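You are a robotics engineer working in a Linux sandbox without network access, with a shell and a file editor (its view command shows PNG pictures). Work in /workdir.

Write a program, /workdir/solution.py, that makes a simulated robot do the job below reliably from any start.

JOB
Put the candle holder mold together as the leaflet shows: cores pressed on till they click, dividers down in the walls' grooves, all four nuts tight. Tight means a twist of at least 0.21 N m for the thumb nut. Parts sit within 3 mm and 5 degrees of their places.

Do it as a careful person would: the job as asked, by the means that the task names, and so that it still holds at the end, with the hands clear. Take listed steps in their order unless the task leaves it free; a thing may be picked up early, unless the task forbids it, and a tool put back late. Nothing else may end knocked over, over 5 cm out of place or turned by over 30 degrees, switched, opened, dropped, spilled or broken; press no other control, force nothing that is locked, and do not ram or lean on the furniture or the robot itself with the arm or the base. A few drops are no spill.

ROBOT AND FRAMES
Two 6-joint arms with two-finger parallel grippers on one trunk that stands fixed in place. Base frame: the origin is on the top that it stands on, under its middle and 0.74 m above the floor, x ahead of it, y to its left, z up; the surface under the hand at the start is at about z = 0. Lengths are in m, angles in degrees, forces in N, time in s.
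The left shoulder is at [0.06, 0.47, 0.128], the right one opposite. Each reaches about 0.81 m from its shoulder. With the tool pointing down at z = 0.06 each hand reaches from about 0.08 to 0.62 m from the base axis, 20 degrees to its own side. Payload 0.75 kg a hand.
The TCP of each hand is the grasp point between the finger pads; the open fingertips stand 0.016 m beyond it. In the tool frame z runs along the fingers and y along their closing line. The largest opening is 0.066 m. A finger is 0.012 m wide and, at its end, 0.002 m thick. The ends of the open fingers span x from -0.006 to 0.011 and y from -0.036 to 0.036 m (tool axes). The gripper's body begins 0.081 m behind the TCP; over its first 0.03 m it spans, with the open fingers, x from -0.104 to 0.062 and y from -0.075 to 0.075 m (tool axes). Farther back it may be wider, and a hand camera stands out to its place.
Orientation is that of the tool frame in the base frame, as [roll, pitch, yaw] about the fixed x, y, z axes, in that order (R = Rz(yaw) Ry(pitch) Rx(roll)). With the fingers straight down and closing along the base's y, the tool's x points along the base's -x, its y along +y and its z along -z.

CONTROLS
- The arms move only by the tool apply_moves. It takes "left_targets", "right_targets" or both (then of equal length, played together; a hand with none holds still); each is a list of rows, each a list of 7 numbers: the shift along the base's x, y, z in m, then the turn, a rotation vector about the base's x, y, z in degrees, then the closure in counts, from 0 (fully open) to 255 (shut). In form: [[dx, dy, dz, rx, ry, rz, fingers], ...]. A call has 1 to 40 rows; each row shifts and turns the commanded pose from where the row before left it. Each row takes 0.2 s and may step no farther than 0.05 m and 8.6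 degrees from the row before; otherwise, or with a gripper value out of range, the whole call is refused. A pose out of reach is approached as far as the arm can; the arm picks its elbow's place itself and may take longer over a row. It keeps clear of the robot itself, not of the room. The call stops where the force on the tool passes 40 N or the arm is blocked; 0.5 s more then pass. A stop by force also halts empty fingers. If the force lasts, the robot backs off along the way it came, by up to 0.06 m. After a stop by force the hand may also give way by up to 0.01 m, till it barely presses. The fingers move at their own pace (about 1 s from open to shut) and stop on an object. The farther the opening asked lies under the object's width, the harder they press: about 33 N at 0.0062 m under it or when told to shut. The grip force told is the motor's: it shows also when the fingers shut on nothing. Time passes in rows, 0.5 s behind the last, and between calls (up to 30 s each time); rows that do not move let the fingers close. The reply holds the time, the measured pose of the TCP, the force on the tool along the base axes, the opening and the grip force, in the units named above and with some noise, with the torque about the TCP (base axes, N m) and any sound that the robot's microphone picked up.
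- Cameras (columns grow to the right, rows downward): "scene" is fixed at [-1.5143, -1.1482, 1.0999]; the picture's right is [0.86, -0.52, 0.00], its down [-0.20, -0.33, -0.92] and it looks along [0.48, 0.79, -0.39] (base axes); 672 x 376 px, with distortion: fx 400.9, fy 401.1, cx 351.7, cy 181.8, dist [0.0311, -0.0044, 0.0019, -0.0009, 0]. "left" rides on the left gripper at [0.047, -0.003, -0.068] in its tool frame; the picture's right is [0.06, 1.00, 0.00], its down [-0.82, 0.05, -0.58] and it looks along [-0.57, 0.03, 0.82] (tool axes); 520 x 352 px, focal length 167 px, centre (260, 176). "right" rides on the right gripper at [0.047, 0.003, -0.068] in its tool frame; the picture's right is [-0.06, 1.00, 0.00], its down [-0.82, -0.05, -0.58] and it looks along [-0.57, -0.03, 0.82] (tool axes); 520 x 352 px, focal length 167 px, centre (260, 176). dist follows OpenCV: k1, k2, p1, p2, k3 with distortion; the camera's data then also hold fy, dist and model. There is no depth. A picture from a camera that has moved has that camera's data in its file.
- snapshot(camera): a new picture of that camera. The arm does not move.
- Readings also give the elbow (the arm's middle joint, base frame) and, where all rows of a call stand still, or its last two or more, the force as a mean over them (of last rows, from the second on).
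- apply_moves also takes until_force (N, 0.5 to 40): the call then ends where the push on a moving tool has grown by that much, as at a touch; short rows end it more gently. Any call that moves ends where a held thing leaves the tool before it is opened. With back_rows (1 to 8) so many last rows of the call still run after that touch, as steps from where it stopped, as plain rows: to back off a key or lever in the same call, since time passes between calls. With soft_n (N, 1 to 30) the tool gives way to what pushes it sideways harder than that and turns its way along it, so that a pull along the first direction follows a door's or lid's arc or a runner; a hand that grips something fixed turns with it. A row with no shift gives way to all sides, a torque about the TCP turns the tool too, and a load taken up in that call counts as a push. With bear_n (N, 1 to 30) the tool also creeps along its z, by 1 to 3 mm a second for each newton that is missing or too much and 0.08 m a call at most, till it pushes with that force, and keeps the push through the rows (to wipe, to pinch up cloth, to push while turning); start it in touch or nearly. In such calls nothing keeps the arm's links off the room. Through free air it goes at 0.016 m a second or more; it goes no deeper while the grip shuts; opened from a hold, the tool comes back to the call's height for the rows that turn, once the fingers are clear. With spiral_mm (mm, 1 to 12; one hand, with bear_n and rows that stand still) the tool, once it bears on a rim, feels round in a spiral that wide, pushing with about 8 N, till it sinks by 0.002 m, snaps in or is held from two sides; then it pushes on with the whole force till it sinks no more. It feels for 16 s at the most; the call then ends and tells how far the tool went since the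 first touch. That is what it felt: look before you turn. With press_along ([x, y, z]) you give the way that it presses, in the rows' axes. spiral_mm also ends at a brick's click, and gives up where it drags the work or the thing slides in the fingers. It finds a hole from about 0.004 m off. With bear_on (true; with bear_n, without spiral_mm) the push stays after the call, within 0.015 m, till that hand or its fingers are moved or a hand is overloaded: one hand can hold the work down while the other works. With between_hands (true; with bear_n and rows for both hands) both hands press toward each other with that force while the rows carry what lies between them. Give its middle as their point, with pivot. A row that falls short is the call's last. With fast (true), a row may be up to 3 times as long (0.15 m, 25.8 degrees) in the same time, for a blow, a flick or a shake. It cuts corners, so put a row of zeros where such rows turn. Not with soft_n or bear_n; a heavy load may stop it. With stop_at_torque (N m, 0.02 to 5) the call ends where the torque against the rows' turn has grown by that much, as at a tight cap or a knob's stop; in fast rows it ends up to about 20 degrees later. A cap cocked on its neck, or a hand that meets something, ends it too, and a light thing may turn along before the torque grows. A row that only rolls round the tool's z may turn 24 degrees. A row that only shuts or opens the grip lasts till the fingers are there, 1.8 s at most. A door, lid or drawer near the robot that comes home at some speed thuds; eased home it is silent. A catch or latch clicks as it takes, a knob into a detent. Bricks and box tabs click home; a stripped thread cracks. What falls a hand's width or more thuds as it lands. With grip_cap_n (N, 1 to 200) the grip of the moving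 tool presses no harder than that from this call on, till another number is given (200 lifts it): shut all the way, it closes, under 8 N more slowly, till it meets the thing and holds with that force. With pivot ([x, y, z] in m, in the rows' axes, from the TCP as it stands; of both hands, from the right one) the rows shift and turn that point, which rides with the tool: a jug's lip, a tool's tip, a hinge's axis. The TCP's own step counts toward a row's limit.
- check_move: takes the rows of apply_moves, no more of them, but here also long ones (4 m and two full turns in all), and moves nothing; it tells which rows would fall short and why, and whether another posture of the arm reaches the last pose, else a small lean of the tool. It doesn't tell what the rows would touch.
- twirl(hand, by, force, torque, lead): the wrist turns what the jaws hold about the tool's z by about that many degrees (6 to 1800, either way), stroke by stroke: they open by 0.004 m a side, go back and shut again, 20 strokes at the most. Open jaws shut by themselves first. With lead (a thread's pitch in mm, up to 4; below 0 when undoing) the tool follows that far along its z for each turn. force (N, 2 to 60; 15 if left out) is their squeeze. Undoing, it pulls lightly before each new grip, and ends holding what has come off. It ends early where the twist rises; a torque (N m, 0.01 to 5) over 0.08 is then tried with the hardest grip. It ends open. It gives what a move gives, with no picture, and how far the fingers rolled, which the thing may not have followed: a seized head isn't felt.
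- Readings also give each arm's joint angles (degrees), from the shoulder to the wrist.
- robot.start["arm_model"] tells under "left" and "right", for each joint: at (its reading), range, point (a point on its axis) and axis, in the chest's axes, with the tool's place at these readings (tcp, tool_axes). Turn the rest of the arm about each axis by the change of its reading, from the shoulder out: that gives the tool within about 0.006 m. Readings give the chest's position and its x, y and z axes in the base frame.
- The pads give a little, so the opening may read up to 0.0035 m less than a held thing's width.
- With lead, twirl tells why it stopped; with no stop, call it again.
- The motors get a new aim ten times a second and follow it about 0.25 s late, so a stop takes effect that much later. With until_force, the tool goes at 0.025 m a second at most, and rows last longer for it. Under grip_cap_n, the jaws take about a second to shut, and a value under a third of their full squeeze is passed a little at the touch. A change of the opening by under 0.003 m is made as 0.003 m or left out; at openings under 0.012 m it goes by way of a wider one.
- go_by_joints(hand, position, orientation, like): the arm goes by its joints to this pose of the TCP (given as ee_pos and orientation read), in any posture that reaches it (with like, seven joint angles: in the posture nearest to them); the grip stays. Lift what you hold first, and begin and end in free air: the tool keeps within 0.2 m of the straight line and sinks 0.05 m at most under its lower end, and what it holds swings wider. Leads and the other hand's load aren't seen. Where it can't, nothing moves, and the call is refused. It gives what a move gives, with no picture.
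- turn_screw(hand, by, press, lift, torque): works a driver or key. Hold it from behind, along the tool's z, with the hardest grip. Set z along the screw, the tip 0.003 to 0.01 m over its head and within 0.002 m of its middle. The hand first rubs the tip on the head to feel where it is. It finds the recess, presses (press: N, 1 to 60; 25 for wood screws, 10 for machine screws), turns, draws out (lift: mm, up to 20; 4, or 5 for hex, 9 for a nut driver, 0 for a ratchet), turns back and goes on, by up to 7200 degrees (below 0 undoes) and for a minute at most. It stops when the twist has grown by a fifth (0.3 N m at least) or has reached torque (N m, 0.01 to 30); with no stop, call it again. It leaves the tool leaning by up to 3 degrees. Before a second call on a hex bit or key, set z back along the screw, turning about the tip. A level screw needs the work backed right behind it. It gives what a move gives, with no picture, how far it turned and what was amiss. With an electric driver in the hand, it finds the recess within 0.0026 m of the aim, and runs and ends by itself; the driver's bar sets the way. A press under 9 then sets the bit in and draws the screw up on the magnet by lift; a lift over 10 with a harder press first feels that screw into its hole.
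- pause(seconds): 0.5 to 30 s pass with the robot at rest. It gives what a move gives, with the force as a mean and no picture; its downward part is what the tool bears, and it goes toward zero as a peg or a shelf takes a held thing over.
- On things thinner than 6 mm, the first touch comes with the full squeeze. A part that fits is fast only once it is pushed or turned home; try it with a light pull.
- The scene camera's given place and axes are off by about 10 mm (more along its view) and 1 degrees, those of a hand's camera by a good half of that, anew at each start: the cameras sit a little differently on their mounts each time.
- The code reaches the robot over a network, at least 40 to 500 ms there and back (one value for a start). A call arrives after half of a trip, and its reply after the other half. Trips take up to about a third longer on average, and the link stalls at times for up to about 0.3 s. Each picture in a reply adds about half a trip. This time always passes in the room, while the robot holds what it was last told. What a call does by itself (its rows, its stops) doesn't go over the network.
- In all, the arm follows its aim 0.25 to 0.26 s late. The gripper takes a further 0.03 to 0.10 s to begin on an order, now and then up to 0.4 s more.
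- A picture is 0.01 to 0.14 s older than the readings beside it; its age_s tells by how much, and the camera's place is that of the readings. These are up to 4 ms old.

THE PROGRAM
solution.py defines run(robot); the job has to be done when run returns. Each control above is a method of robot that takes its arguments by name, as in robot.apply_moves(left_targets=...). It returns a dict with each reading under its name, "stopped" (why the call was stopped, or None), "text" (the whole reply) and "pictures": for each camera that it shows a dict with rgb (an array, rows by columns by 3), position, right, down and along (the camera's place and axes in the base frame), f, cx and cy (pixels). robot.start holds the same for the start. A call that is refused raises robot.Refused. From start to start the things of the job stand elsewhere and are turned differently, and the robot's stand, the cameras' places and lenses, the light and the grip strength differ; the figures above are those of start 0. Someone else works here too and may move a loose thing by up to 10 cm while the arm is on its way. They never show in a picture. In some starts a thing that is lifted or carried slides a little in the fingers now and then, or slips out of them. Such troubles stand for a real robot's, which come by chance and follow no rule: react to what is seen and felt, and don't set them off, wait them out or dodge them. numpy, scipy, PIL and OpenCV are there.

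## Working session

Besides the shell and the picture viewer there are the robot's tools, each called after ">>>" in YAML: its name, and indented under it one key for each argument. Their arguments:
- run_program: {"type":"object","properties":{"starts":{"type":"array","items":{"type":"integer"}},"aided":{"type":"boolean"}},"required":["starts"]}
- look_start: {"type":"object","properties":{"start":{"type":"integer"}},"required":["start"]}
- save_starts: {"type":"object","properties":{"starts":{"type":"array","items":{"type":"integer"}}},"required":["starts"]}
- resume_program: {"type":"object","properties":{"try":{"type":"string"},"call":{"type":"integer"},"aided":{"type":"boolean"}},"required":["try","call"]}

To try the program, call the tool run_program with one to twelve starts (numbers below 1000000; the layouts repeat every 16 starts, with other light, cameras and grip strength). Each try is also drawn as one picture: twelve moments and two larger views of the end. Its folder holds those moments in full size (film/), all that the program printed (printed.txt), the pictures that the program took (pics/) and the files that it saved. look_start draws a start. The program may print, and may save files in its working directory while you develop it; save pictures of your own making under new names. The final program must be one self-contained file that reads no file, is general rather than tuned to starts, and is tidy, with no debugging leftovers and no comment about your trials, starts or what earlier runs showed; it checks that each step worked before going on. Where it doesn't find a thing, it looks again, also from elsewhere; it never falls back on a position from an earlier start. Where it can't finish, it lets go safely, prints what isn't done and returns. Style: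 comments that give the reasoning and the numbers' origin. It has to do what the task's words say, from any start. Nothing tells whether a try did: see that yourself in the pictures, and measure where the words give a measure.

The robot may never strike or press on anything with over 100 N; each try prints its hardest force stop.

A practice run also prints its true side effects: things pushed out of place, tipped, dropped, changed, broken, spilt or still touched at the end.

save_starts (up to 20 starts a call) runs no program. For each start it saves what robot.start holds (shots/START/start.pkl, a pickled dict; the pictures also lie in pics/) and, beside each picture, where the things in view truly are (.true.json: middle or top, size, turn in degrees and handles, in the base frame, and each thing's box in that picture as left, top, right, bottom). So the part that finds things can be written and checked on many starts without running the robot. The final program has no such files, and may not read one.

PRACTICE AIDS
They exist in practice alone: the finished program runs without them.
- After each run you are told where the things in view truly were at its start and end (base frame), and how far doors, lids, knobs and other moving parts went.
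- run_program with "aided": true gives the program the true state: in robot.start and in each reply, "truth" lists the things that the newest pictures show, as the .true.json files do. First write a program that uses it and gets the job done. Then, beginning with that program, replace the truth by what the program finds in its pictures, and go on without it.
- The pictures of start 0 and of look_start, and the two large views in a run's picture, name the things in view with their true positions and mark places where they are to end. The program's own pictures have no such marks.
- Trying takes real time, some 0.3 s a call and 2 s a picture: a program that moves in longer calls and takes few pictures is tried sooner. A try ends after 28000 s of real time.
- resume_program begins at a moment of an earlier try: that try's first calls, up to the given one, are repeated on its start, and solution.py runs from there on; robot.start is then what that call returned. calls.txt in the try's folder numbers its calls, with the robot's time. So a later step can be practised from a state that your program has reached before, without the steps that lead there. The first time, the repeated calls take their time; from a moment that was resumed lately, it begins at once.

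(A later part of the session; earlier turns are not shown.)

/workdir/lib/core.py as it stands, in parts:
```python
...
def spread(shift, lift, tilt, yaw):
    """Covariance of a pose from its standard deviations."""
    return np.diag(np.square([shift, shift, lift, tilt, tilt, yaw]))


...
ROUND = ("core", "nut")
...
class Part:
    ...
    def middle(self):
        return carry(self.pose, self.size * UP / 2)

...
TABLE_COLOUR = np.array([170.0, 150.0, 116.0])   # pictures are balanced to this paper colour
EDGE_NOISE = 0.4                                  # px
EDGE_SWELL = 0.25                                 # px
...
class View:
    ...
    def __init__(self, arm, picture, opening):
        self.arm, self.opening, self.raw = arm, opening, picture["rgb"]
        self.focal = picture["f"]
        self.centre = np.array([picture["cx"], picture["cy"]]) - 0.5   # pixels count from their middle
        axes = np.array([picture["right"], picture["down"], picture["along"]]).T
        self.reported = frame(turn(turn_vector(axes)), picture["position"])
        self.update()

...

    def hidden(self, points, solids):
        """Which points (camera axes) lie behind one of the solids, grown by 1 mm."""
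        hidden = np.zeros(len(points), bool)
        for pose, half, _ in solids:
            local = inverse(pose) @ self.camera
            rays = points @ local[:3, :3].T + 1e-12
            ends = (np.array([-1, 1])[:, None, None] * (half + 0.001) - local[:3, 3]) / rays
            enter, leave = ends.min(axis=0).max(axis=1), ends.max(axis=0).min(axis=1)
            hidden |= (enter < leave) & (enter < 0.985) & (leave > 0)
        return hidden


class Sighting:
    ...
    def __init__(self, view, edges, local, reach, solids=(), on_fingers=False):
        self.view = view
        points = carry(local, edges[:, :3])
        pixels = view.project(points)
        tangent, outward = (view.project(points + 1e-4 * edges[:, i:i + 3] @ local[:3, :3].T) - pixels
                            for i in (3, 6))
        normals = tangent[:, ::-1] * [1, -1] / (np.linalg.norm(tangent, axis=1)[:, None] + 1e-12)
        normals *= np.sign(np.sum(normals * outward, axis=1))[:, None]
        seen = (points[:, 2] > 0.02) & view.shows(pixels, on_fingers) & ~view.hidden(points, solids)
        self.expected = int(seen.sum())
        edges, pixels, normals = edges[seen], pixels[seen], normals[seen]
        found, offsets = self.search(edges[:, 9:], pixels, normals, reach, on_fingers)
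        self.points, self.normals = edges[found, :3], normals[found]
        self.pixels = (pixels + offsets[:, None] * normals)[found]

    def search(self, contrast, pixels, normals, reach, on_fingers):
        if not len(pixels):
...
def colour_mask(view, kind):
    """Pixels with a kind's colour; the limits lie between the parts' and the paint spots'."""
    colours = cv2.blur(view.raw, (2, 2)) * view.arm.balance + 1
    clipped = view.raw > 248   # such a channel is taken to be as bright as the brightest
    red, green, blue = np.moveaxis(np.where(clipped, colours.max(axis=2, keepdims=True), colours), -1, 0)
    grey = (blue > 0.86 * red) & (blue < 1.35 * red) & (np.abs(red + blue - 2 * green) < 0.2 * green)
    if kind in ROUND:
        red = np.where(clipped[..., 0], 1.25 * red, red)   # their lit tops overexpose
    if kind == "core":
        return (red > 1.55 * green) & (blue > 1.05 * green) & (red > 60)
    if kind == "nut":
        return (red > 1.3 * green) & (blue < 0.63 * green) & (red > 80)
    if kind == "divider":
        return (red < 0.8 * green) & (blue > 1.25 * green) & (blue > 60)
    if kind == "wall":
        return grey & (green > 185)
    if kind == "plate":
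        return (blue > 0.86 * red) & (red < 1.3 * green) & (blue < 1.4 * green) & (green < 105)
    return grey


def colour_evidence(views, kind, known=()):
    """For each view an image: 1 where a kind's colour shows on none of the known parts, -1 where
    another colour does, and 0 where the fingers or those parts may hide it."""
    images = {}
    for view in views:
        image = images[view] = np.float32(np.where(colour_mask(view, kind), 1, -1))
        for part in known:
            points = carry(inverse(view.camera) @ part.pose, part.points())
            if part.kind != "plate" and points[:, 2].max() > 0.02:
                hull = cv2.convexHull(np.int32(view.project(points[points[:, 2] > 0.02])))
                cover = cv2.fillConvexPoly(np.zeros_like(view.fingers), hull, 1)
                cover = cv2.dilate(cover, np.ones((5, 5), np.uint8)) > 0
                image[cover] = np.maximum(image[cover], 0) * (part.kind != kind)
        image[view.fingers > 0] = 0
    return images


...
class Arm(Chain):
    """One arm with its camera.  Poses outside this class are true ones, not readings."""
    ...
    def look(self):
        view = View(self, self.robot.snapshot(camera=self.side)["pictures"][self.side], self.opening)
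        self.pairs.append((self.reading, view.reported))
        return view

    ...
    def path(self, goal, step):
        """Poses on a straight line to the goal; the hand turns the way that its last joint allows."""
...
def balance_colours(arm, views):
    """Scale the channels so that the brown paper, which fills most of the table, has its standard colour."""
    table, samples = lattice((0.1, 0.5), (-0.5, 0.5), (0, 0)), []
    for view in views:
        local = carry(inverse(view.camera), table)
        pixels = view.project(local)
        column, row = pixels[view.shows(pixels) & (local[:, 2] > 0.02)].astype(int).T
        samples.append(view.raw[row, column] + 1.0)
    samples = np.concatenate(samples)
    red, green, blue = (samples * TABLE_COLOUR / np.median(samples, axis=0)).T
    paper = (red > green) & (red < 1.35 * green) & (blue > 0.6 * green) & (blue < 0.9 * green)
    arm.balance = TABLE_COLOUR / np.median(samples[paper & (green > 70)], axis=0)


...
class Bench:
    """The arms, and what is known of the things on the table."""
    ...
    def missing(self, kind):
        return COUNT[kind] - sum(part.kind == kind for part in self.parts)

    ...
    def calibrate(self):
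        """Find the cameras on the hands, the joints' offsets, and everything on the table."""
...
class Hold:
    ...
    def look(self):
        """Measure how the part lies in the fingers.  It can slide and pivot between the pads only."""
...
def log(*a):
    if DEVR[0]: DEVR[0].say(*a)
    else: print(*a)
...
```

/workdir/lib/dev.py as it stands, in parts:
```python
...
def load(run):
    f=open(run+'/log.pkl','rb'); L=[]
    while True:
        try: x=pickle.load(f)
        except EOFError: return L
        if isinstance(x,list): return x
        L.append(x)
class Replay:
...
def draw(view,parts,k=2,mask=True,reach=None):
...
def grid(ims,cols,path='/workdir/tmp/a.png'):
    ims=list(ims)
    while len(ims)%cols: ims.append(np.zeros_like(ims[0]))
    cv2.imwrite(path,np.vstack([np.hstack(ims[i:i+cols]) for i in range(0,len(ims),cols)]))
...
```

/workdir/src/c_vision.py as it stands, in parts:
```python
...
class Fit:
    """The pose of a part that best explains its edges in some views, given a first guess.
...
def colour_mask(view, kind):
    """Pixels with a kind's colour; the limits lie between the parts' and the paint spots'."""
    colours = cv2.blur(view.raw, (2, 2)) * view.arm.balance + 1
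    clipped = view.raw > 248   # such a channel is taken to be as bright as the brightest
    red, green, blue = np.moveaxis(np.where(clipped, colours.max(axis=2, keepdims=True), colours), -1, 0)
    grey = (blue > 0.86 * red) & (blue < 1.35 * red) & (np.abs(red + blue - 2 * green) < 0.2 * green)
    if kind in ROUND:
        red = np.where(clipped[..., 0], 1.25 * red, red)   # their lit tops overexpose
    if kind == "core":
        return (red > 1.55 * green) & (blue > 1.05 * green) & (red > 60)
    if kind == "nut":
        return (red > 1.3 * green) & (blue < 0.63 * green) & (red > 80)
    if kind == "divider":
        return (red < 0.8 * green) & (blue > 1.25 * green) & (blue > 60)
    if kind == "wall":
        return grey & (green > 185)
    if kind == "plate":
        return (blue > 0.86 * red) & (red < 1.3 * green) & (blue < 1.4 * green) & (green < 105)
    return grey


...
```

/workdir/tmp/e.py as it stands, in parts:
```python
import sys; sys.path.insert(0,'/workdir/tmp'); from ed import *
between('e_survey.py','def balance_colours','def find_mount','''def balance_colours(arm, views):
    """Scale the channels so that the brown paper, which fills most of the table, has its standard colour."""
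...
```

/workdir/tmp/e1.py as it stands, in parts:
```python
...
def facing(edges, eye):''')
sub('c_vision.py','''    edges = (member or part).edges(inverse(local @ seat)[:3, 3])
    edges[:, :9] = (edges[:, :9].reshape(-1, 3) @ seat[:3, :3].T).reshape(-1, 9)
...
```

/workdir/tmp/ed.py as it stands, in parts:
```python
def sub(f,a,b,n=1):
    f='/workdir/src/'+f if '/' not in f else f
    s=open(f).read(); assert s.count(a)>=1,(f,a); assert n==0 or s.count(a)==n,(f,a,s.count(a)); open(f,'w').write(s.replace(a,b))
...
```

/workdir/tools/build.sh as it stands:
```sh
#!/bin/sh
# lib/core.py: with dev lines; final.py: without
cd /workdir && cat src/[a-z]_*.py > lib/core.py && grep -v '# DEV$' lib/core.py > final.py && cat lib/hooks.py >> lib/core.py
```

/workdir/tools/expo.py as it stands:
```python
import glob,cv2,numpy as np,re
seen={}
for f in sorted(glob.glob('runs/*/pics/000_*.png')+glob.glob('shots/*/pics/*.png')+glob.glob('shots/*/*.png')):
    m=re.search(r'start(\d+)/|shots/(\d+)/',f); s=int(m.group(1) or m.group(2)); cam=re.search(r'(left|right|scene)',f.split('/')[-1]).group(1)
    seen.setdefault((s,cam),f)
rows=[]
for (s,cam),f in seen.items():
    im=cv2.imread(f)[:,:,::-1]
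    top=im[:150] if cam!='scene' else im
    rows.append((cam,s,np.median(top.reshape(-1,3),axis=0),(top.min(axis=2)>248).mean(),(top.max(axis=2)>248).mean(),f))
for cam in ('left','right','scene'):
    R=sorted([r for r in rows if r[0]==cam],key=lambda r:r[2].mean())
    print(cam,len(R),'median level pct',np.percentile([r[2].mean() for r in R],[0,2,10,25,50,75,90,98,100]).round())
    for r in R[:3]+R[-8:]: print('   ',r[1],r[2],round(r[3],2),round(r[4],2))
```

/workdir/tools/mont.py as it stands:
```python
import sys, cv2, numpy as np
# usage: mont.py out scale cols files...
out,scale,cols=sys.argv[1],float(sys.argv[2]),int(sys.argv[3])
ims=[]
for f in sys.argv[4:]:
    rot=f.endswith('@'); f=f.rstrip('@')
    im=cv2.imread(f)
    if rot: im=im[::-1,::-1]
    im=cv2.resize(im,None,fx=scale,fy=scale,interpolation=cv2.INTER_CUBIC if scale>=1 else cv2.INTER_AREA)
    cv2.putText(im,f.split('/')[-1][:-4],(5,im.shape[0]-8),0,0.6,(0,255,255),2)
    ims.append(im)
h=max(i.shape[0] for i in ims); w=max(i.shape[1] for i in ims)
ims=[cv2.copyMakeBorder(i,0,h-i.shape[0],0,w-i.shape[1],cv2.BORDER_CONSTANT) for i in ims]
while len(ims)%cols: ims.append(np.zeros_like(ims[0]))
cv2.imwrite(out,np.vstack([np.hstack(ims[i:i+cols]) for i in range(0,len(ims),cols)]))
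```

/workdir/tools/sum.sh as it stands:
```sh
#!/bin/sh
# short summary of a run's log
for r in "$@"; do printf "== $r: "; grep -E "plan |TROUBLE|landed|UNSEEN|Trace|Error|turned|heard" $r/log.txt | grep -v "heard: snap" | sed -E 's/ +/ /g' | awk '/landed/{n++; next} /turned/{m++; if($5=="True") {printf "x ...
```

View /workdir/tmp/a.png

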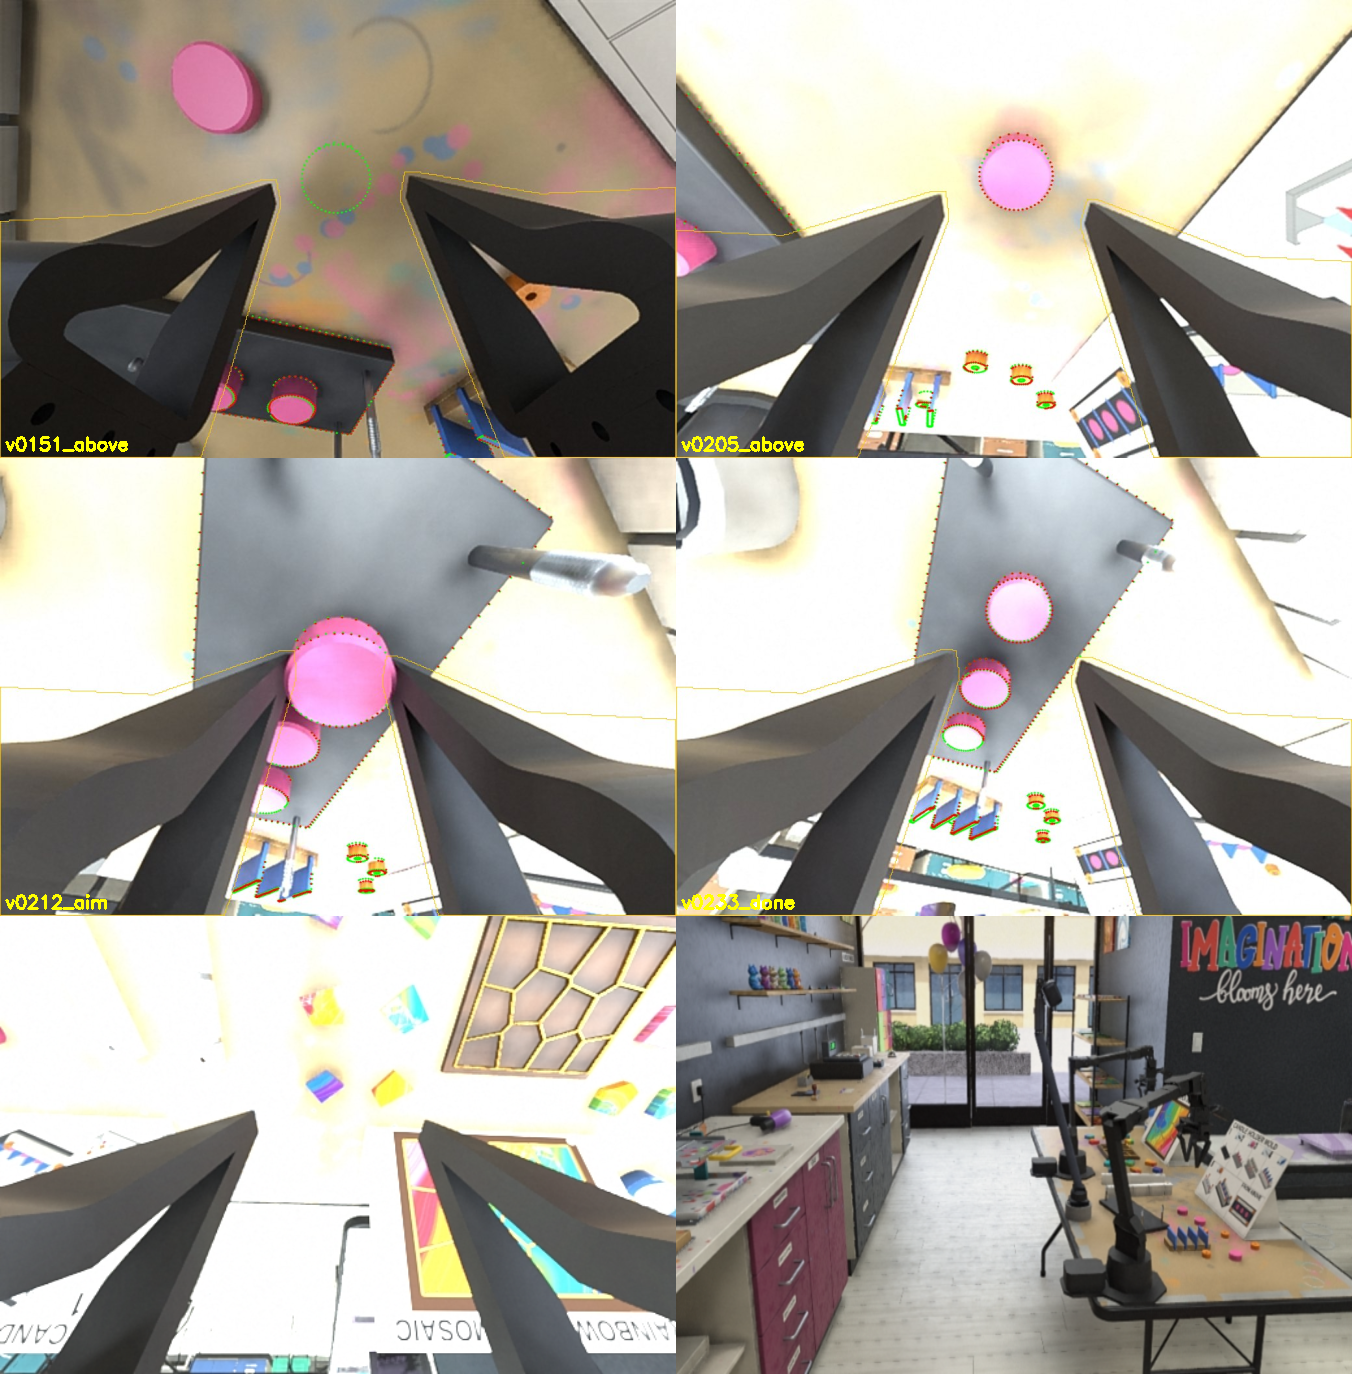

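>>> save_starts:
  starts: [80,1081,1082,1083,1084,1085,1086,1087,1088,1089,1090,1091,1092,1093,1094,1095,1096,1097,1098,1104]

```text
shots/80: start.pkl, pics/000_scene.true.json, pics/000_right.true.json, pics/000_left.true.json
shots/1081: start.pkl, pics/000_scene.true.json, pics/000_right.true.json, pics/000_left.true.json
shots/1082: start.pkl, pics/000_scene.true.json, pics/000_right.true.json, pics/000_left.true.json
shots/1083: start.pkl, pics/000_scene.true.json, pics/000_right.true.json, pics/000_left.true.json
shots/1084: start.pkl, pics/000_scene.true.json, pics/000_right.true.json, pics/000_left.true.json
shots/1085: start.pkl, pics/000_scene.true.json, pics/000_right.true.json, pics/000_left.true.json
shots/1086: start.pkl, pics/000_scene.true.json, pics/000_right.true.json, pics/000_left.true.json
shots/1087: start.pkl, pics/000_scene.true.json, pics/000_right.true.json, pics/000_left.true.json
shots/1088: start.pkl, pics/000_scene.true.json, pics/000_right.true.json, pics/000_left.true.json
shots/1089: start.pkl, pics/000_scene.true.json, pics/000_right.true.json, pics/000_left.true.json
shots/1090: start.pkl, pics/000_scene.true.json, pics/000_right.true.json, pics/000_left.true.json
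shots/1091: start.pkl, pics/000_scene.true.json, pics/000_right.true.json, pics/000_left.true.json
shots/1092: start.pkl, pics/000_scene.true.json, pics/000_right.true.json, pics/000_left.true.json
shots/1093: start.pkl, pics/000_scene.true.json, pics/000_right.true.json, pics/000_left.true.json
shots/1094: start.pkl, pics/000_scene.true.json, pics/000_right.true.json, pics/000_left.true.json
shots/1095: start.pkl, pics/000_scene.true.json, pics/000_right.true.json, pics/000_left.true.json
shots/1096: start.pkl, pics/000_scene.true.json, pics/000_right.true.json, pics/000_left.true.json
shots/1097: start.pkl, pics/000_scene.true.json, pics/000_right.true.json, pics/000_left.true.json
shots/1098: start.pkl, pics/000_scene.true.json, pics/000_right.true.json, pics/000_left.true.json
shots/1104: start.pkl, pics/000_scene.true.json, pics/000_right.true.json, pics/000_left.true.json
```

```bash
cd /workdir; python3 - <<'EOF'
import cv2,numpy as np,glob
for f in sorted(glob.glob('/workdir/shots/80/pics/*.png')): print(f,np.median(cv2.imread(f)[:150].reshape(-1,3),axis=0))
EOF
python3 tools/expo.py | grep -A11 "^left" | tail -4;  python3 tools/expo.py | tail -14 | head -3
```

```text
/workdir/shots/80/pics/000_left.png [254. 255. 255.]
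/workdir/shots/80/pics/000_right.png [127. 157. 172.]
/workdir/shots/80/pics/000_scene.png [103. 104. 105.]
    1094 [186. 174. 151.] 0.02 0.04
    38 [197. 173. 146.] 0.03 0.04
    1082 [207. 184. 148.] 0.06 0.32
    80 [255. 255. 254.] 0.6 0.8
    78 [198. 176. 145.] 0.0 0.02
    1028 [198. 178. 145.] 0.0 0.02
scene 181 median level pct [ 91.  99. 106. 112. 117. 121. 128. 137. 148.]
```

```bash
cd /workdir && cp -r src tmp/src_ctx7 && cat src/d_arm.py && cat tmp/ed.py
```

```text
# ------------------------------------------------------------------------- the arms

# Each joint is a spring with friction, as step tests of the joints show: it stays put while
# it lies within HOLD of where the spring wants it, and trails by DRAG while it moves.
HOLD = np.array([0.35, 0.80, 0.60, 0.30, 0.35, 0.40]) * DEG
DRAG = np.array([0.22, 0.55, 0.37, 0.08, 0.08, 0.15]) * DEG
STIFFNESS = np.array([200.0, 200.0, 200.0, 40.0, 40.0, 40.0])   # N m / rad
# The longest distance from shoulder to wrist is 0.606 m; sag and friction need the rest.
WRIST_REACH = 0.594


def yaw_and_lean(rotation):
    """Split a tool's orientation into a turn about z and then a lean from straight down."""
    axis = np.cross(-UP, rotation[:, 2])
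    sine = np.linalg.norm(axis)
    lean = axis / (sine + 1e-12) * math.atan2(sine, -rotation[2, 2])
    yaw = yaw_of(turn(-lean) @ rotation @ TOOL_DOWN)
    return yaw, turn(-yaw * UP) @ lean


def tool_pose(position, yaw, pitch=0.0):
    """The tool with its camera looking toward `yaw`, the fingers pitched that way by `pitch`."""
    return frame(turn(yaw * UP) @ turn([0, -pitch, 0]) @ TOOL_DOWN, position)


def pose_in(reply, side):
    roll, pitch, yaw = np.radians(reply[side + "_orientation"])
    return frame(turn(yaw * UP) @ turn([0, pitch, 0]) @ turn([roll, 0, 0]), reply[side + "_ee_pos"])


class Arm(Chain):
    """One arm with its camera.  Poses outside this class are true ones, not readings."""

    def __init__(self, robot, side):
        super().__init__(side)
        self.robot, self.side = robot, side
        self.offsets, self.closure, self.snaps = np.zeros(6), 0, 0
        self.balance, self.mask_margin, self.pairs = np.ones(3), 16, []
        self.note(robot.start)
        self.drag = DRAG
        self.rest = self.joints   # the readings at which the joints' springs would be slack
        self.nominal_mount = self.mount = np.eye(4)
        self.shift = np.zeros(3)
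        self.pairs.append((self.reading, View(self, robot.start["pictures"][side], 0).reported))
        self.relate_camera()
        self.mount = self.nominal_mount

    def note(self, reply):
        self.reply, self.reading = reply, pose_in(reply, self.side)
        self.joints = self.joints_for(self.reading)
        self.opening = reply[self.side + "_gripper_width"]
        self.force = np.array(reply[self.side + "_force"])  # DEV
        self.snaps += "snap" in reply["text"]
        return reply

    @property
    def tool(self):
        return self.forward(self.joints + self.offsets)[0]

    def relate_camera(self):
        """The reported camera rides on the reported tool, plus a small fixed shift in the base."""
        slopes = np.concatenate([np.c_[tool[:3, :3], np.eye(3)] for tool, _ in self.pairs]
                                + [np.c_[np.zeros((3, 3)), 0.2 * np.eye(3)]])
        spans = np.concatenate([camera[:3, 3] - tool[:3, 3] for tool, camera in self.pairs] + [np.zeros(3)])
        place, self.shift = np.split(np.linalg.lstsq(slopes, spans, rcond=None)[0], 2)
        rotation = np.mean([tool[:3, :3].T @ camera[:3, :3] for tool, camera in self.pairs], axis=0)
        self.nominal_mount = frame(turn(turn_vector(rotation)), place)

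    def reading_behind(self, camera):
        return upright(*-self.shift) @ camera @ inverse(self.nominal_mount)

    def look(self):
        view = View(self, self.robot.snapshot(camera=self.side)["pictures"][self.side], self.opening)
        self.pairs.append((self.reading, view.reported))
        return view

    def reaches(self, pose, roll_margin=12 * DEG):
        joints = self.joints_for(pose) - self.offsets
        margin = np.r_[[4 * DEG] * 5, roll_margin]
        return (np.all(joints > JOINT_LOW + margin) and np.all(joints < JOINT_HIGH - margin)
                and joints[4] > 20 * DEG and np.linalg.norm(self.wrist(pose)) < WRIST_REACH)

    def path(self, goal, step):
        """Poses on a straight line to the goal; the hand turns the way that its last joint allows."""
        start = self.tool
        (yaw, lean), (end_yaw, end_lean) = yaw_and_lean(start[:3, :3]), yaw_and_lean(goal[:3, :3])
        change = self.sense * (self.joints_for(goal) - self.joints - self.offsets)
        rough = change[0] - change[5]
        swing = rough + wrap(end_yaw - yaw - rough)
        shift = goal[:3, 3] - start[:3, 3]
        angle = abs(swing) + np.linalg.norm(end_lean - lean)
        count = math.ceil(max(np.linalg.norm(shift) / step, angle / (6 * DEG), 1))
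        # Rows at both ends are shorter, which spares a held part the jolt.
        shares = np.cumsum([0.5] + [1] * (count - 1) + [0.5]) / count if count > 1 else [1.0]
        return [frame(turn((yaw + s * swing) * UP) @ turn(lean + s * (end_lean - lean)) @ TOOL_DOWN,
                      start[:3, 3] + s * shift) for s in shares]

    def aim(self, rest):
        """The commanded pose under which gravity lets the arm hang at these joint readings."""
        elbow = UPPER_ARM[0] * math.cos(rest[1]) + UPPER_ARM[2] * math.sin(rest[1])
        forearm = FOREARM * math.sin(rest[1] + rest[2])
        # Degrees of sag per m of lever, fitted to commands and readings.
        sag = np.array([0, 1.5 * forearm + 4.0 * elbow, 2.4 * forearm, 0, 0, 0]) * DEG
        return self.forward(rest - sag)[0]

    def drive(self, rests, **options):
        """Play one row for each of these rest points."""
        for first in range(0, len(rests), 40):
            batch = rests[first:first + 40]
            aims = [self.aim(rest) for rest in [self.rest, *batch]]
            rows = [np.r_[b[:3, 3] - a[:3, 3], turn_vector(b[:3, :3] @ a[:3, :3].T) / DEG].tolist()
                    + [self.closure] for a, b in zip(aims, aims[1:])]
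            try:
                self.note(self.robot.apply_moves(**{self.side + "_targets": rows}, **options))
            except self.robot.Refused as refusal:
                raise Trouble(f"a move of the {self.side} arm was refused: {refusal}") from refusal
            self.rest = batch[-1]
            if self.reply["stopped"]:
                self.rest = self.joints
                if "stop_at_torque" not in options or "torque" not in self.reply["stopped"]:
                    raise Trouble(f"the {self.side} arm stopped: {self.reply['stopped']}")
                return

    def track(self, goals, step):
        """Joint readings along straight lines through the goals."""
        start = self.joints
        track = [start]
        for goal in goals:
            track += [self.joints_for(pose) - self.offsets for pose in self.path(goal, step)]
            self.joints = track[-1]
        self.joints = start
        return track

    def move(self, *goals, step=0.03, touching=False, **options):
        """Go to the goals in turn, leading each joint by its drag.

        The lead is taken back at the end, so that the arm does not creep on."""
        track = self.track(goals, step)
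        rests, lead = [], np.zeros(6)
        for before, joints in zip(track, track[1:]):
            lead = np.clip(lead + 4 * (joints - before), -self.drag, self.drag)
            rests.append(joints + lead)
        self.drive(rests + [rests[-1]] * 2 + [track[-1]], **options)
        if not touching:
            # Where a sliding joint came to rest tells how far off its spring and drag are reckoned.
            slid = np.abs(track[-1] - track[max(0, len(track) - 5)]) > 0.3 * DEG
            miss = slid * np.clip(self.joints - track[-1], -HOLD, HOLD)
            self.drag = np.clip(self.drag - 0.12 * miss * np.sign(lead), DRAG / 2, HOLD)
            self.rest = self.joints + np.clip(self.rest + 0.7 * miss - self.joints, -HOLD, HOLD)

    def error(self, goal):
        return goal[:3, 3] - self.tool[:3, 3]

    def press(self, force, point=(0, 0, 0)):
        """Let the joints' springs push a point of the tool downward from where it is."""
        tool, motions = self.forward(self.joints + self.offsets)
        rise = motions[2] + np.cross(motions[3:].T, carry(tool, point))[:, 2]
        rest = self.joints - force * rise / STIFFNESS
        self.drive(list(np.linspace(self.rest, rest, 4)[1:]) + [rest] * 2)

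    def set_opening(self, opening, **options):
        self.closure = int(round(255 * (1 - np.clip(opening / FULL_OPENING, 0, 1))))
        self.drive([self.rest], **options)
def sub(f,a,b,n=1):
    f='/workdir/src/'+f if '/' not in f else f
    s=open(f).read(); assert s.count(a)>=1,(f,a); assert n==0 or s.count(a)==n,(f,a,s.count(a)); open(f,'w').write(s.replace(a,b))
def between(f,a,b,new):
    f='/workdir/src/'+f
    s=open(f).read(); i=s.index(a); j=s.index(b,i) if b else len(s); open(f,'w').write(s[:i]+new+s[j:])
```

```bash
cd /workdir && for s in 77 79 82 83; do echo == $s; grep -E "TROUBLE" runs/028_start$s/log.txt | grep -v slipped | cut -c1-170; done; sh tools/sum.sh runs/028_start79 runs/028_start83 | grep -v slipped | cut -c1-260 | head -40
```

```text
== 77
[622] TROUBLE the right arm stopped: stopped in row 11 (right hand): the held thing left the tool; the commanded pose is now the measured one
== 79
[305] TROUBLE the wall is not where it was
[382] TROUBLE the wall is not where it was
[694] TROUBLE the divider does not go into its place
== 82
[53] TROUBLE the core is not where it was
== 83
[448] TROUBLE the divider is not where it was
[604] TROUBLE the right arm stopped: stopped in row 7 (right hand): the force on the tool changed by as much as was asked; the commanded pose now lies on the row's line, 
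== runs/028_start79: cL:x2 cL:
   [248] < apply_moves None ['heard: thud'] 
   [305] TROUBLE the wall is not where it was wL:wL(handover):wL:
   [382] TROUBLE the wall is not where it was wL:x1 wL:x1 dR:
   [694] TROUBLE the divider does not go into its place dL:x1 sD(('right',):dR:dR(handover):dL:x1 nR:x1 nR:x2 nL:
== runs/028_start83: cR:x2 cR:x1 cR:x1 wL:
   [448] TROUBLE the divider is not where it was dR:x3 sD(('right',):sD(('right',):sD(('right',):
   [604] TROUBLE the right arm stopped: stopped in row 7 (right hand): the force on the tool changed by as much as was aske sD(('right',):dR:dR(handover):dL:x1 nR:x1 nR:x1 nR:
   [774] < apply_moves None ['heard: thud'] 
```

```bash
cd /workdir && python3 - <<'EOF'
import sys; sys.path.insert(0,'/workdir/tmp')
from ed import *
sub('c_vision.py','''EDGE_NOISE = 0.4 ''','''CLIPPED = 248                                     # a channel above this is overexposed
EDGE_NOISE = 0.4 ''')
sub('c_vision.py','''        self.focal = picture["f"]
''','''        self.burnt = self.raw.min(axis=2) > CLIPPED
        self.focal = picture["f"]
''')
sub('c_vision.py','''        self.expected = int(seen.sum())
        edges, pixels, normals = edges[seen], pixels[seen], normals[seen]
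        found, offsets = self.search(edges[:, 9:], pixels, normals, reach, on_fingers)
''','''        edges, pixels, normals = edges[seen], pixels[seen], normals[seen]
        found, offsets = self.search(edges[:, 9:], pixels, normals, reach, on_fingers)
        # Between two burnt-out faces an edge cannot show, so it is not missed there.
        sides = [view.burnt_at(pixels + 2 * s * normals) for s in (-1, 1)]
        self.expected = int(np.sum(found | ~(sides[0] & sides[1])))
''')
sub('c_vision.py','''    def hidden(self, points, solids):''','''    def burnt_at(self, pixels):
        column, row = np.clip(np.round(pixels), 0, np.array(self.burnt.shape[::-1]) - 1).astype(int).T
        return self.burnt[row, column]

    def hidden(self, points, solids):''')
sub('c_vision.py','view.raw > 248   #','view.raw > CLIPPED   #')
sub('c_vision.py','return grey & (green > 185)','return view.burnt | grey & (green > 185)')
sub('c_vision.py','''        image[view.fingers > 0] = 0
''','''        image[(view.fingers > 0) | view.burnt & view.arm.dazzled] = 0
''')
sub('c_vision.py','''another colour does, and 0 where the fingers or those parts may hide it."""''','''another colour does, and 0 where the fingers, those parts or glare may hide it."""''')
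sub('d_arm.py','''        self.balance, self.mask_margin, self.pairs = np.ones(3), 16, []
''','''        self.balance, self.dazzled, self.mask_margin, self.pairs = np.ones(3), False, 16, []
''')
sub('e_survey.py','''    arm.balance = TABLE_COLOUR / np.median(samples[paper & (green > 70)], axis=0)
''','''    level = np.median(samples[paper & (green > 70)], axis=0)
    # An overexposed channel goes by the others.  Paper that burns out wholly looks like a wall.
    arm.balance = np.where(level > CLIPPED, np.min(TABLE_COLOUR / level), TABLE_COLOUR / level)
    arm.dazzled = np.mean(samples.min(axis=1) > CLIPPED) > 0.3
''')
EOF
sh tools/build.sh; cat > tools/t_daz.py <<'EOF'
"""replay calibrate with one camera overexposed: t_daz.py side gain RUN..."""
import sys,pickle,time; sys.path.insert(0,'/workdir/lib')
import core as c, dev, numpy as np, cv2
c.log=lambda *a:None; c.log_truth=lambda b:None
def go(side,gain,run):
    f=open(f'/workdir/runs/{run}/log.pkl','rb'); L=[pickle.load(f) for _ in range(60)]; T={}
    for n,k,r in L[:51]:
        for cam,p in r.get('pictures',{}).items():
            if cam==side: p['rgb']=np.uint8(np.clip(p['rgb']*gain,0,255))
        for t in r.get('truth',[]):
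            if t['name'] in dev.KIND: T[t['name'],tuple(np.round(np.array(t['centre'])*100))]=t
    dev.load=lambda run:L; R=dev.Replay(run); b=c.Bench(R); V=[]; look=c.Arm.look
    def spy(a): V.append(look(a)); return V[-1]
    c.Arm.look=spy
    try: b.calibrate()
    except c.Trouble as e: return f'TROUBLE {e}',b,V,T
    finally: c.Arm.look=look
    err=[min(np.linalg.norm((p.middle()-t['centre'])[:2]) for t in T.values() if dev.KIND[t['name']]==p.kind) for p in b.parts]
    return f"max err {max(err)*1e3:.0f} miss {[(k,b.missing(k)) for k in c.SEATS if b.missing(k)]} leaflet {len(b.leaflet)} daz {[a.dazzled for a in b.arms]}",b,V,T
if __name__=='__main__':
    for run in sys.argv[3:]:
        s,b,V,T=go(sys.argv[1],float(sys.argv[2]),run); print(sys.argv[1:3],run,s,'off',(np.r_[b.arms[0].offsets[3:],b.arms[1].offsets[3:]]/c.DEG).round(1),flush=True)
EOF
(python3 tools/t_daz.py left 1 028_start80 028_start76 028_start78;  python3 tools/t_daz.py left 1.5 028_start76 028_start78) & (python3 tools/t_daz.py left 2.2 028_start76 028_start78;  python3 tools/t_daz.py right 2.2 028_start76 028_start78; python3 tools/t_daz.py right 1.5 028_start76); wait
```

```text
['left', '2.2'] 028_start76 max err 2 miss [('core', 1), ('divider', 1), ('nut', 1)] leaflet 1 daz [np.True_, np.False_] off [-0.1  1.3 -1.5  0.3 -0.3  3. ]
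['left', '1'] 028_start80 max err 5 miss [('nut', 1)] leaflet 1 daz [np.True_, np.False_] off [-0.7 -0.4 -0.1 -2.8 -0.1 -3.4]
['left', '2.2'] 028_start78 max err 7 miss [('nut', 1)] leaflet 1 daz [np.True_, np.False_] off [-1.7 -0.3  2.4 -0.2  1.2 -0.5]
['left', '1'] 028_start76 max err 3 miss [] leaflet 1 daz [np.False_, np.False_] off [-0.   1.2 -1.5  0.3 -0.4  3. ]
['right', '2.2'] 028_start76 max err 3 miss [('core', 1), ('divider', 4), ('nut', 4)] leaflet 1 daz [np.False_, np.True_] off [-0.1  1.3 -1.5  0.3 -0.4  3. ]
['left', '1'] 028_start78 max err 7 miss [] leaflet 1 daz [np.False_, np.False_] off [-1.6 -0.1  2.4 -0.2  1.2 -0.5]
['right', '2.2'] 028_start78 max err 5 miss [('core', 1), ('divider', 4), ('nut', 4)] leaflet 1 daz [np.False_, np.True_] off [-1.6 -0.1  2.4 -0.2  0.5 -0.5]
['left', '1.5'] 028_start76 max err 4 miss [] leaflet 1 daz [np.False_, np.False_] off [-0.   1.2 -1.6  0.3 -0.4  3. ]
['right', '1.5'] 028_start76 max err 3 miss [('divider', 1)] leaflet 1 daz [np.False_, np.False_] off [-0.1  1.3 -1.5  0.3 -0.4  3. ]
['left', '1.5'] 028_start78 max err 7 miss [] leaflet 1 daz [np.False_, np.False_] off [-1.6 -0.1  2.4 -0.2  1.2 -0.5]
```

```bash
cd /workdir && python3 - <<'EOF'
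import sys; sys.path.insert(0,'/workdir/tmp')
from ed import *
sub('c_vision.py','''    if kind in ROUND:
        red = np.where(clipped[..., 0], 1.25 * red, red)   # their lit tops overexpose
''','''    glare = 2.0 if view.arm.dazzled else 1.25   # by how much the lit tops may overexpose
    if kind in ROUND:
        red = np.where(clipped[..., 0], glare * red, red)
''')
sub('c_vision.py','''        return (red < 0.8 * green) & (blue > 1.25 * green) & (blue > 60)''','''        return (red < 0.8 * green) & (np.where(clipped[..., 2], glare, 1) * blue > 1.25 * green) & (blue > 60)''')
EOF
sh tools/build.sh; cat > tmp/x.py <<'EOF'
import sys; sys.path.insert(0,'/workdir/tools')
from t_daz import *
s,b,V,T=go('right',2.2,'028_start76'); print(s)
s0,b0,V0,T=go('right',1,'028_start76')
ims=[]
for i in (6,7,8):
    v=V[i]; ims.append(dev.draw(v,b0.parts,1,reach=2)); m=np.zeros_like(ims[-1])
    for k,col in (('core',(255,0,255)),('nut',(0,160,255)),('divider',(255,100,0)),('plate',(90,90,90))): m[c.colour_mask(v,k)]=col
    ims.append(m); ims.append(v.raw[:,:,::-1].copy())
dev.grid(ims,3)
for p in b0.loose:
    f=c.Fit(p,V,p.pose,c.spread(.01,.002,.2*c.DEG,3*c.DEG),(5,3,2),[b.plate]); print(p.kind,f.matched,f.expected,round(f.share,2))
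EOF
python3 tmp/x.py
```

```text
max err 3 miss [('divider', 1)] leaflet 1 daz [np.False_, np.True_]
wall 943 1090 0.87
wall 652 714 0.91
core 703 823 0.85
core 507 676 0.75
core 538 677 0.79
nut 491 597 0.82
nut 329 438 0.75
nut 266 395 0.67
nut 195 276 0.71
divider 517 705 0.73
divider 424 578 0.73
divider 470 745 0.63
divider 333 490 0.68
```

View /workdir/tmp/a.png

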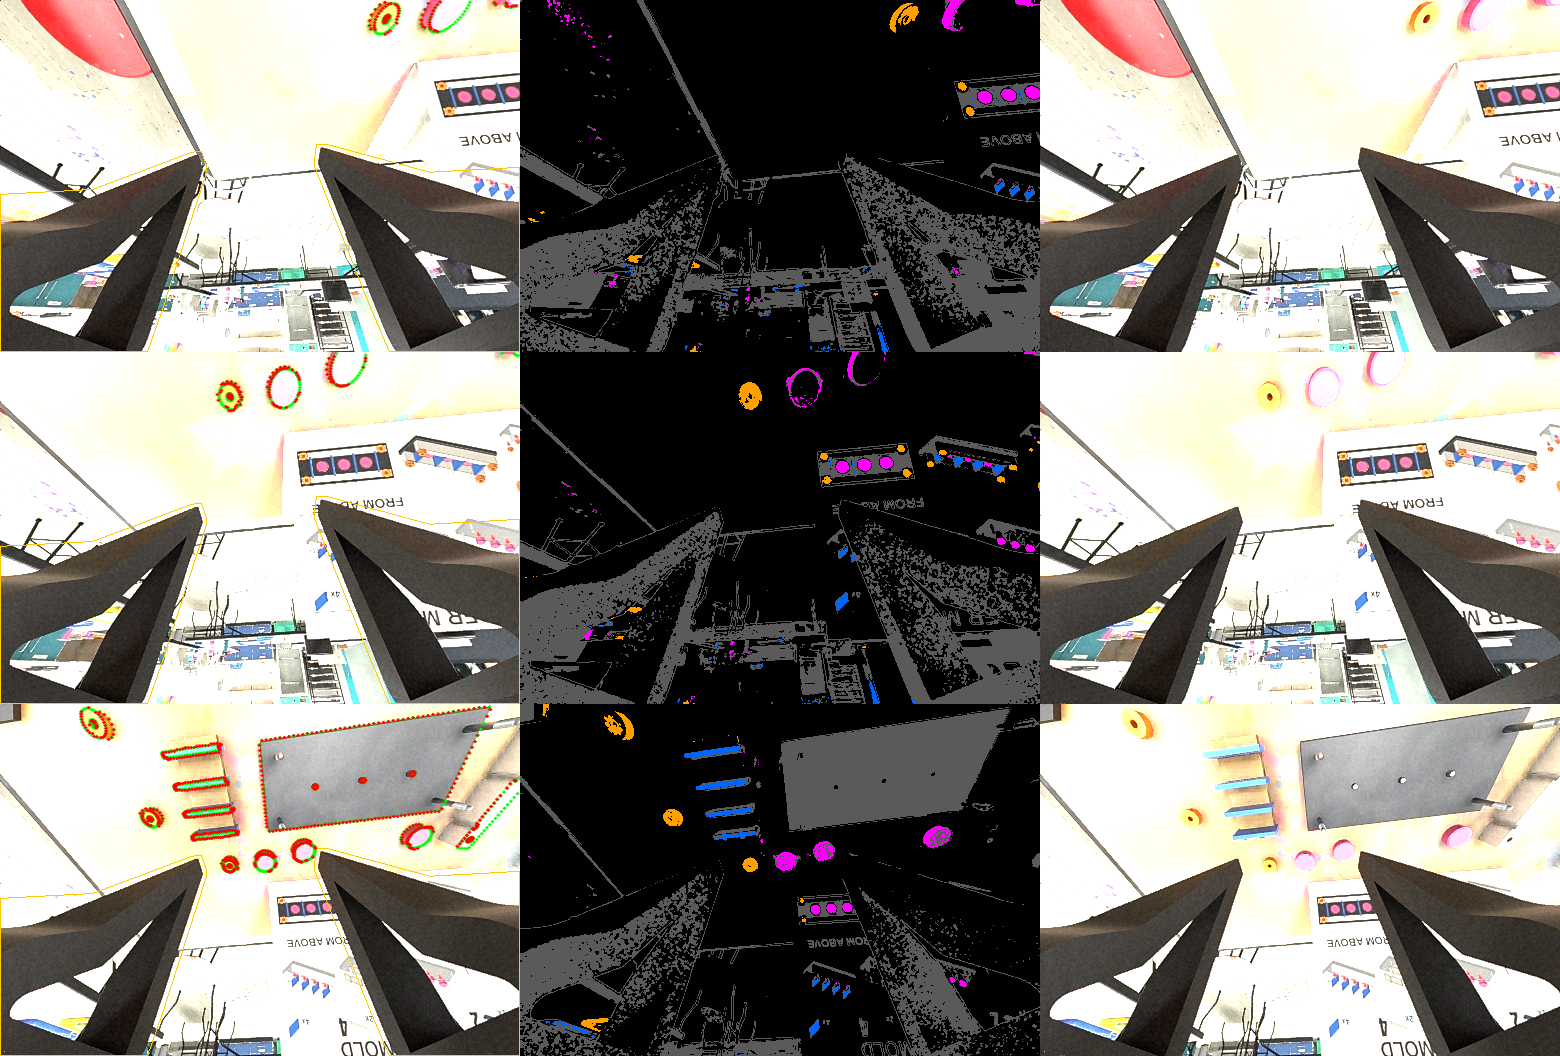

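```bash
cd /workdir && (python3 tools/t_daz.py left 2.2 027_start{68..75} | cut -c1-110) > tmp/o1 & cd /workdir; (python3 tools/t_daz.py left 2.2 028_start{76,77,78,79,81,82,83} | cut -c1-110) > tmp/o2; wait; cat tmp/o1 tmp/o2
```

```text
['left', '2.2'] 027_start68 max err 10 miss [('nut', 1)] leaflet 1 daz [np.True_, np.False_] off [-1.8 -0.8 -4
['left', '2.2'] 027_start69 max err 3 miss [] leaflet 1 daz [np.True_, np.False_] off [-2.1  1.1 -2.2 -3.2 -1.
['left', '2.2'] 027_start70 max err 4 miss [] leaflet 1 daz [np.True_, np.False_] off [-2.   0.4 -2.2  1.3 -0.
['left', '2.2'] 027_start71 max err 5 miss [] leaflet 1 daz [np.True_, np.False_] off [-1.   0.1 -2.6  0.7 -0.
['left', '2.2'] 027_start72 max err 2 miss [] leaflet 1 daz [np.True_, np.False_] off [ 2.3 -0.2 -0.4  0.9  0.
['left', '2.2'] 027_start73 max err 13 miss [] leaflet 1 daz [np.True_, np.False_] off [-1.2 -1.4 -0.5 -4.3 -0
['left', '2.2'] 027_start74 max err 6 miss [] leaflet 1 daz [np.True_, np.False_] off [-0.4  0.   1.2 -0.1 -1.
['left', '2.2'] 027_start75 max err 7 miss [] leaflet 1 daz [np.True_, np.False_] off [-3.2  2.2  1.8  0.8 -0.
['left', '2.2'] 028_start76 max err 2 miss [] leaflet 1 daz [np.True_, np.False_] off [-0.1  1.3 -1.5  0.3 -0.
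['left', '2.2'] 028_start77 max err 3 miss [] leaflet 1 daz [np.True_, np.False_] off [-0.1 -0.8 -2.   2.8  0.
['left', '2.2'] 028_start78 max err 7 miss [] leaflet 1 daz [np.True_, np.False_] off [-1.7 -0.3  2.4 -0.2  1.
['left', '2.2'] 028_start79 max err 3 miss [('wall', 1)] leaflet 1 daz [np.True_, np.False_] off [-1.4  0.2  1
['left', '2.2'] 028_start81 max err 6 miss [] leaflet 1 daz [np.True_, np.False_] off [ 1.8  2.3  1.6  1.5  0.
['left', '2.2'] 028_start82 max err 10 miss [] leaflet 1 daz [np.True_, np.False_] off [-0.1 -3.   0.2 -3.6 -0
['left', '2.2'] 028_start83 max err 6 miss [] leaflet 1 daz [np.True_, np.False_] off [-1.7 -0.5 -1.9 -1.1 -1.
```

```bash
cd /workdir && R=runs/028_start79; awk -F'[][]' '($2>=288 && $2<=306)||($2>=366 && $2<=383)' $R/log.txt | grep -vE "TRUE|UNSEEN|loose" | cut -c1-190; ls $R | grep -E "v0(29|30|36|37|38)" | tr '\n' ' '
```

```text
[288] fallen wall (True, array([519.42, 410.92,  10.9 ]), 0, -5)
[288] plan wall left direct 1.4 from [519.44 410.95] to [519.44 410.95] lean 25 room 0.009
[291]     locate wall [0.09 0.24 0.13] [ 0.09 -0.03  0.07] 90/90 sd [2.41 0.29 0.64] 
[293]    at left tcp [503.7  411.67  22.15] err [ 0.03  0.81 -0.06] F [ 1.  -0.4  0.3] op 57.8 t 672.6
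[294]    shut left tcp [503.9  411.86  22.24] err [-0.17  0.62 -0.16] F [ 1.3 -0.8 -0.2] op 39.8 t 674.4
[294] plan wall left handover 0.009
[296]    < apply_moves None ['left hand out of reach, approached as far as the arm can: row 36 (row 36: joint 5 at its end (1 is at the shoulder); short by 0.003 m and 3.0 degrees)']
[297]    < apply_moves None ['left hand out of reach, approached as far as the arm can: row 1 (row 1: joint 5 at its end (1 is at the shoulder); short by 0.005 m and 5.0 degrees)']
[298]    < apply_moves None ['left hand out of reach, approached as far as the arm can: row 1 (row 1: joint 5 at its end (1 is at the shoulder); short by 0.004 m and 5.0 degrees)']
[299]     inhand wall [ 0.18 -0.65 -0.2 ] [-0.24 -0.25  0.21] 80/82 sd [0.67 0.08 0.17] 
[299]        est-truth (rel plate) [-1.01  1.73 -0.71] tilt 46 plate [0.34, 0.03, 0.038] -90.0
[300]    < apply_moves None ['right hand out of reach, approached as far as the arm can: row 13 (row 13: joint 5 at its end (1 is at the shoulder); short by 0.015 m and 2.0 degrees)']
[302]     locate wall [0. 0. 0.] [0. 0. 0.] 0/0 sd [4.1  4.17 2.22] BAD
[304]    < apply_moves None ['right hand out of reach, approached as far as the arm can: row 1 (row 1: joint 5 at its end (1 is at the shoulder); short by 0.005 m and 1.0 degrees)']
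[305]    < apply_moves None ['right hand out of reach, approached as far as the arm can: row 1 (row 1: joint 5 at its end (1 is at the shoulder); short by 0.012 m and 0.0 degrees)']
[305] TROUBLE the wall is not where it was
[366]    shut right tcp [307.75  -3.39 212.53] err [-0.21  0.54  0.37] F [0.1 0.2 0. ] op 21.5 t 853.6
[372]     inhand wall [0.69 1.37 0.37] [ 0.35 -0.12  0.05] 88/93 sd [0.05 0.19 0.12] 
[374]    down right tcp [134.06  55.78  35.43] err [-0.03 -0.02  1.86] F [-0.5 -2.   1.7] op 21.5 t 879.3
[378]     locate wall [ 0.44  0.12 -1.8 ] [-0.04  0.3  -0.11] 142/142 sd [0.07 0.11 0.13] 
[378] plan wall left direct 2.1 from [273.79 254.59] to [  0.  -42.5] lean -10 room 0.009
[382]     locate wall [0. 0. 0.] [0. 0. 0.] 0/114 sd [4.05 4.05 0.72] BAD
[382] TROUBLE the wall is not where it was
v0291_above.jpg v0299_offer.jpg v0302_above.jpg v0308_spot.jpg v0360_offer.jpg v0363_above.jpg v0372_spot.jpg v0382_above.jpg 
```

```bash
cd /workdir && R=runs/028_start79; python3 tools/mont.py tmp/a.png 0.55 2 $R/v0299_offer.jpg $R/v0302_above.jpg $R/v0360_offer.jpg $R/v0363_above.jpg; python3 - <<'EOF'
import sys; sys.path.insert(0,'/workdir/lib')
import dev,numpy as np
L=dev.load('/workdir/runs/028_start79')
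for n in list(range(294,307))+list(range(357,367)):
    name,kw,r=L[n]
    if name=='apply_moves':
        s='left' if 'left_targets' in kw else 'right'; print(n,s,len(kw[s+'_targets']),np.round(r[s+'_ee_pos'],3),r[s+'_orientation'],r[s+'_joint angles'])
EOF
grep -l "out of reach" runs/02[0-8]_*/log.txt | while read f; do echo $f $(grep -c "out of reach" $f) $(grep "out of reach" $f | head -1 | cut -c1-6,70-170); done
```

```text
294 left 1 [0.51 0.41 0.02] [-179.6, 25.4, 175.0] [7.5, 15.6, 0.0, 115.6, -1.7, 23.4, 3.8]
295 left 40 [0.27 0.33 0.15] [160.3, 20.5, -121.1] [45.2, -2.5, 0.0, 112.0, -13.8, 95.1, 109.4]
296 left 40 [0.28 0.27 0.21] [132.4, 14.8, -89.3] [32.9, 16.1, 0.0, 84.7, 18.9, 125.1, 134.5]
297 left 40 [0.28 0.27 0.21] [132.4, 14.7, -90.3] [33.2, 16.3, 0.0, 84.7, 18.4, 125.1, 133.6]
298 left 9 [0.28 0.27 0.21] [132.7, 14.4, -91.8] [33.9, 16.5, 0.0, 84.4, 17.6, 125.2, 132.5]
300 right 40 [ 0.19 -0.07  0.27] [-159.4, -7.9, -138.4] [77.5, 28.0, 0.0, 44.2, -14.9, 125.5, 27.6]
301 right 1 [ 0.19 -0.07  0.27] [-159.1, -7.8, -138.4] [77.5, 28.2, 0.0, 43.9, -15.3, 125.6, 27.4]
303 right 1 [ 0.19 -0.07  0.27] [-159.2, -8.0, -138.3] [77.5, 28.3, 0.0, 43.6, -15.1, 125.8, 27.3]
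304 right 8 [ 0.19 -0.07  0.27] [-159.3, -8.0, -138.2] [77.6, 28.3, 0.0, 43.6, -15.1, 125.8, 27.3]
305 right 21 [ 0.19 -0.07  0.27] [-159.2, -8.1, -138.3] [77.6, 28.3, 0.0, 43.6, -15.1, 126.0, 27.3]
306 left 40 [0.2  0.25 0.12] [-179.9, 25.2, 134.8] [63.8, -30.7, 0.0, 143.0, -11.1, 44.2, 24.9]
357 left 1 [0.13 0.16 0.02] [-178.4, -24.6, 134.3] [70.2, 18.9, 0.0, 110.4, 12.0, 73.1, 19.0]
358 left 40 [0.27 0.02 0.21] [133.4, -17.5, 17.9] [68.6, 0.8, 0.0, 106.4, -21.8, 26.0, -85.5]
359 left 2 [0.27 0.02 0.21] [133.0, -17.3, 17.8] [68.6, 0.8, 0.0, 106.5, -21.4, 25.5, -85.8]
361 right 21 [ 0.33 -0.03  0.24] [131.0, -18.3, -162.3] [41.2, 22.6, 0.0, 69.8, 51.4, 82.1, 26.9]
362 right 1 [ 0.33 -0.03  0.24] [130.8, -18.1, -162.6] [41.2, 22.6, 0.0, 69.8, 51.5, 81.7, 26.9]
364 right 4 [ 0.32 -0.01  0.23] [130.5, -18.1, -163.3] [43.2, 23.1, 0.0, 72.8, 52.3, 77.2, 25.7]
365 right 7 [ 0.31 -0.    0.21] [130.6, -18.3, -163.2] [45.1, 23.9, 0.0, 73.9, 52.5, 74.9, 25.5]
366 right 1 [ 0.31 -0.    0.21] [130.4, -18.1, -163.2] [45.1, 23.9, 0.0, 73.8, 52.6, 74.7, 25.4]
runs/028_start79/log.txt 6 [296] ar as the arm can: row 36 (row 36: joint 5 at its end (1 is at the shoulder); short by 0.003 m and 3.
```

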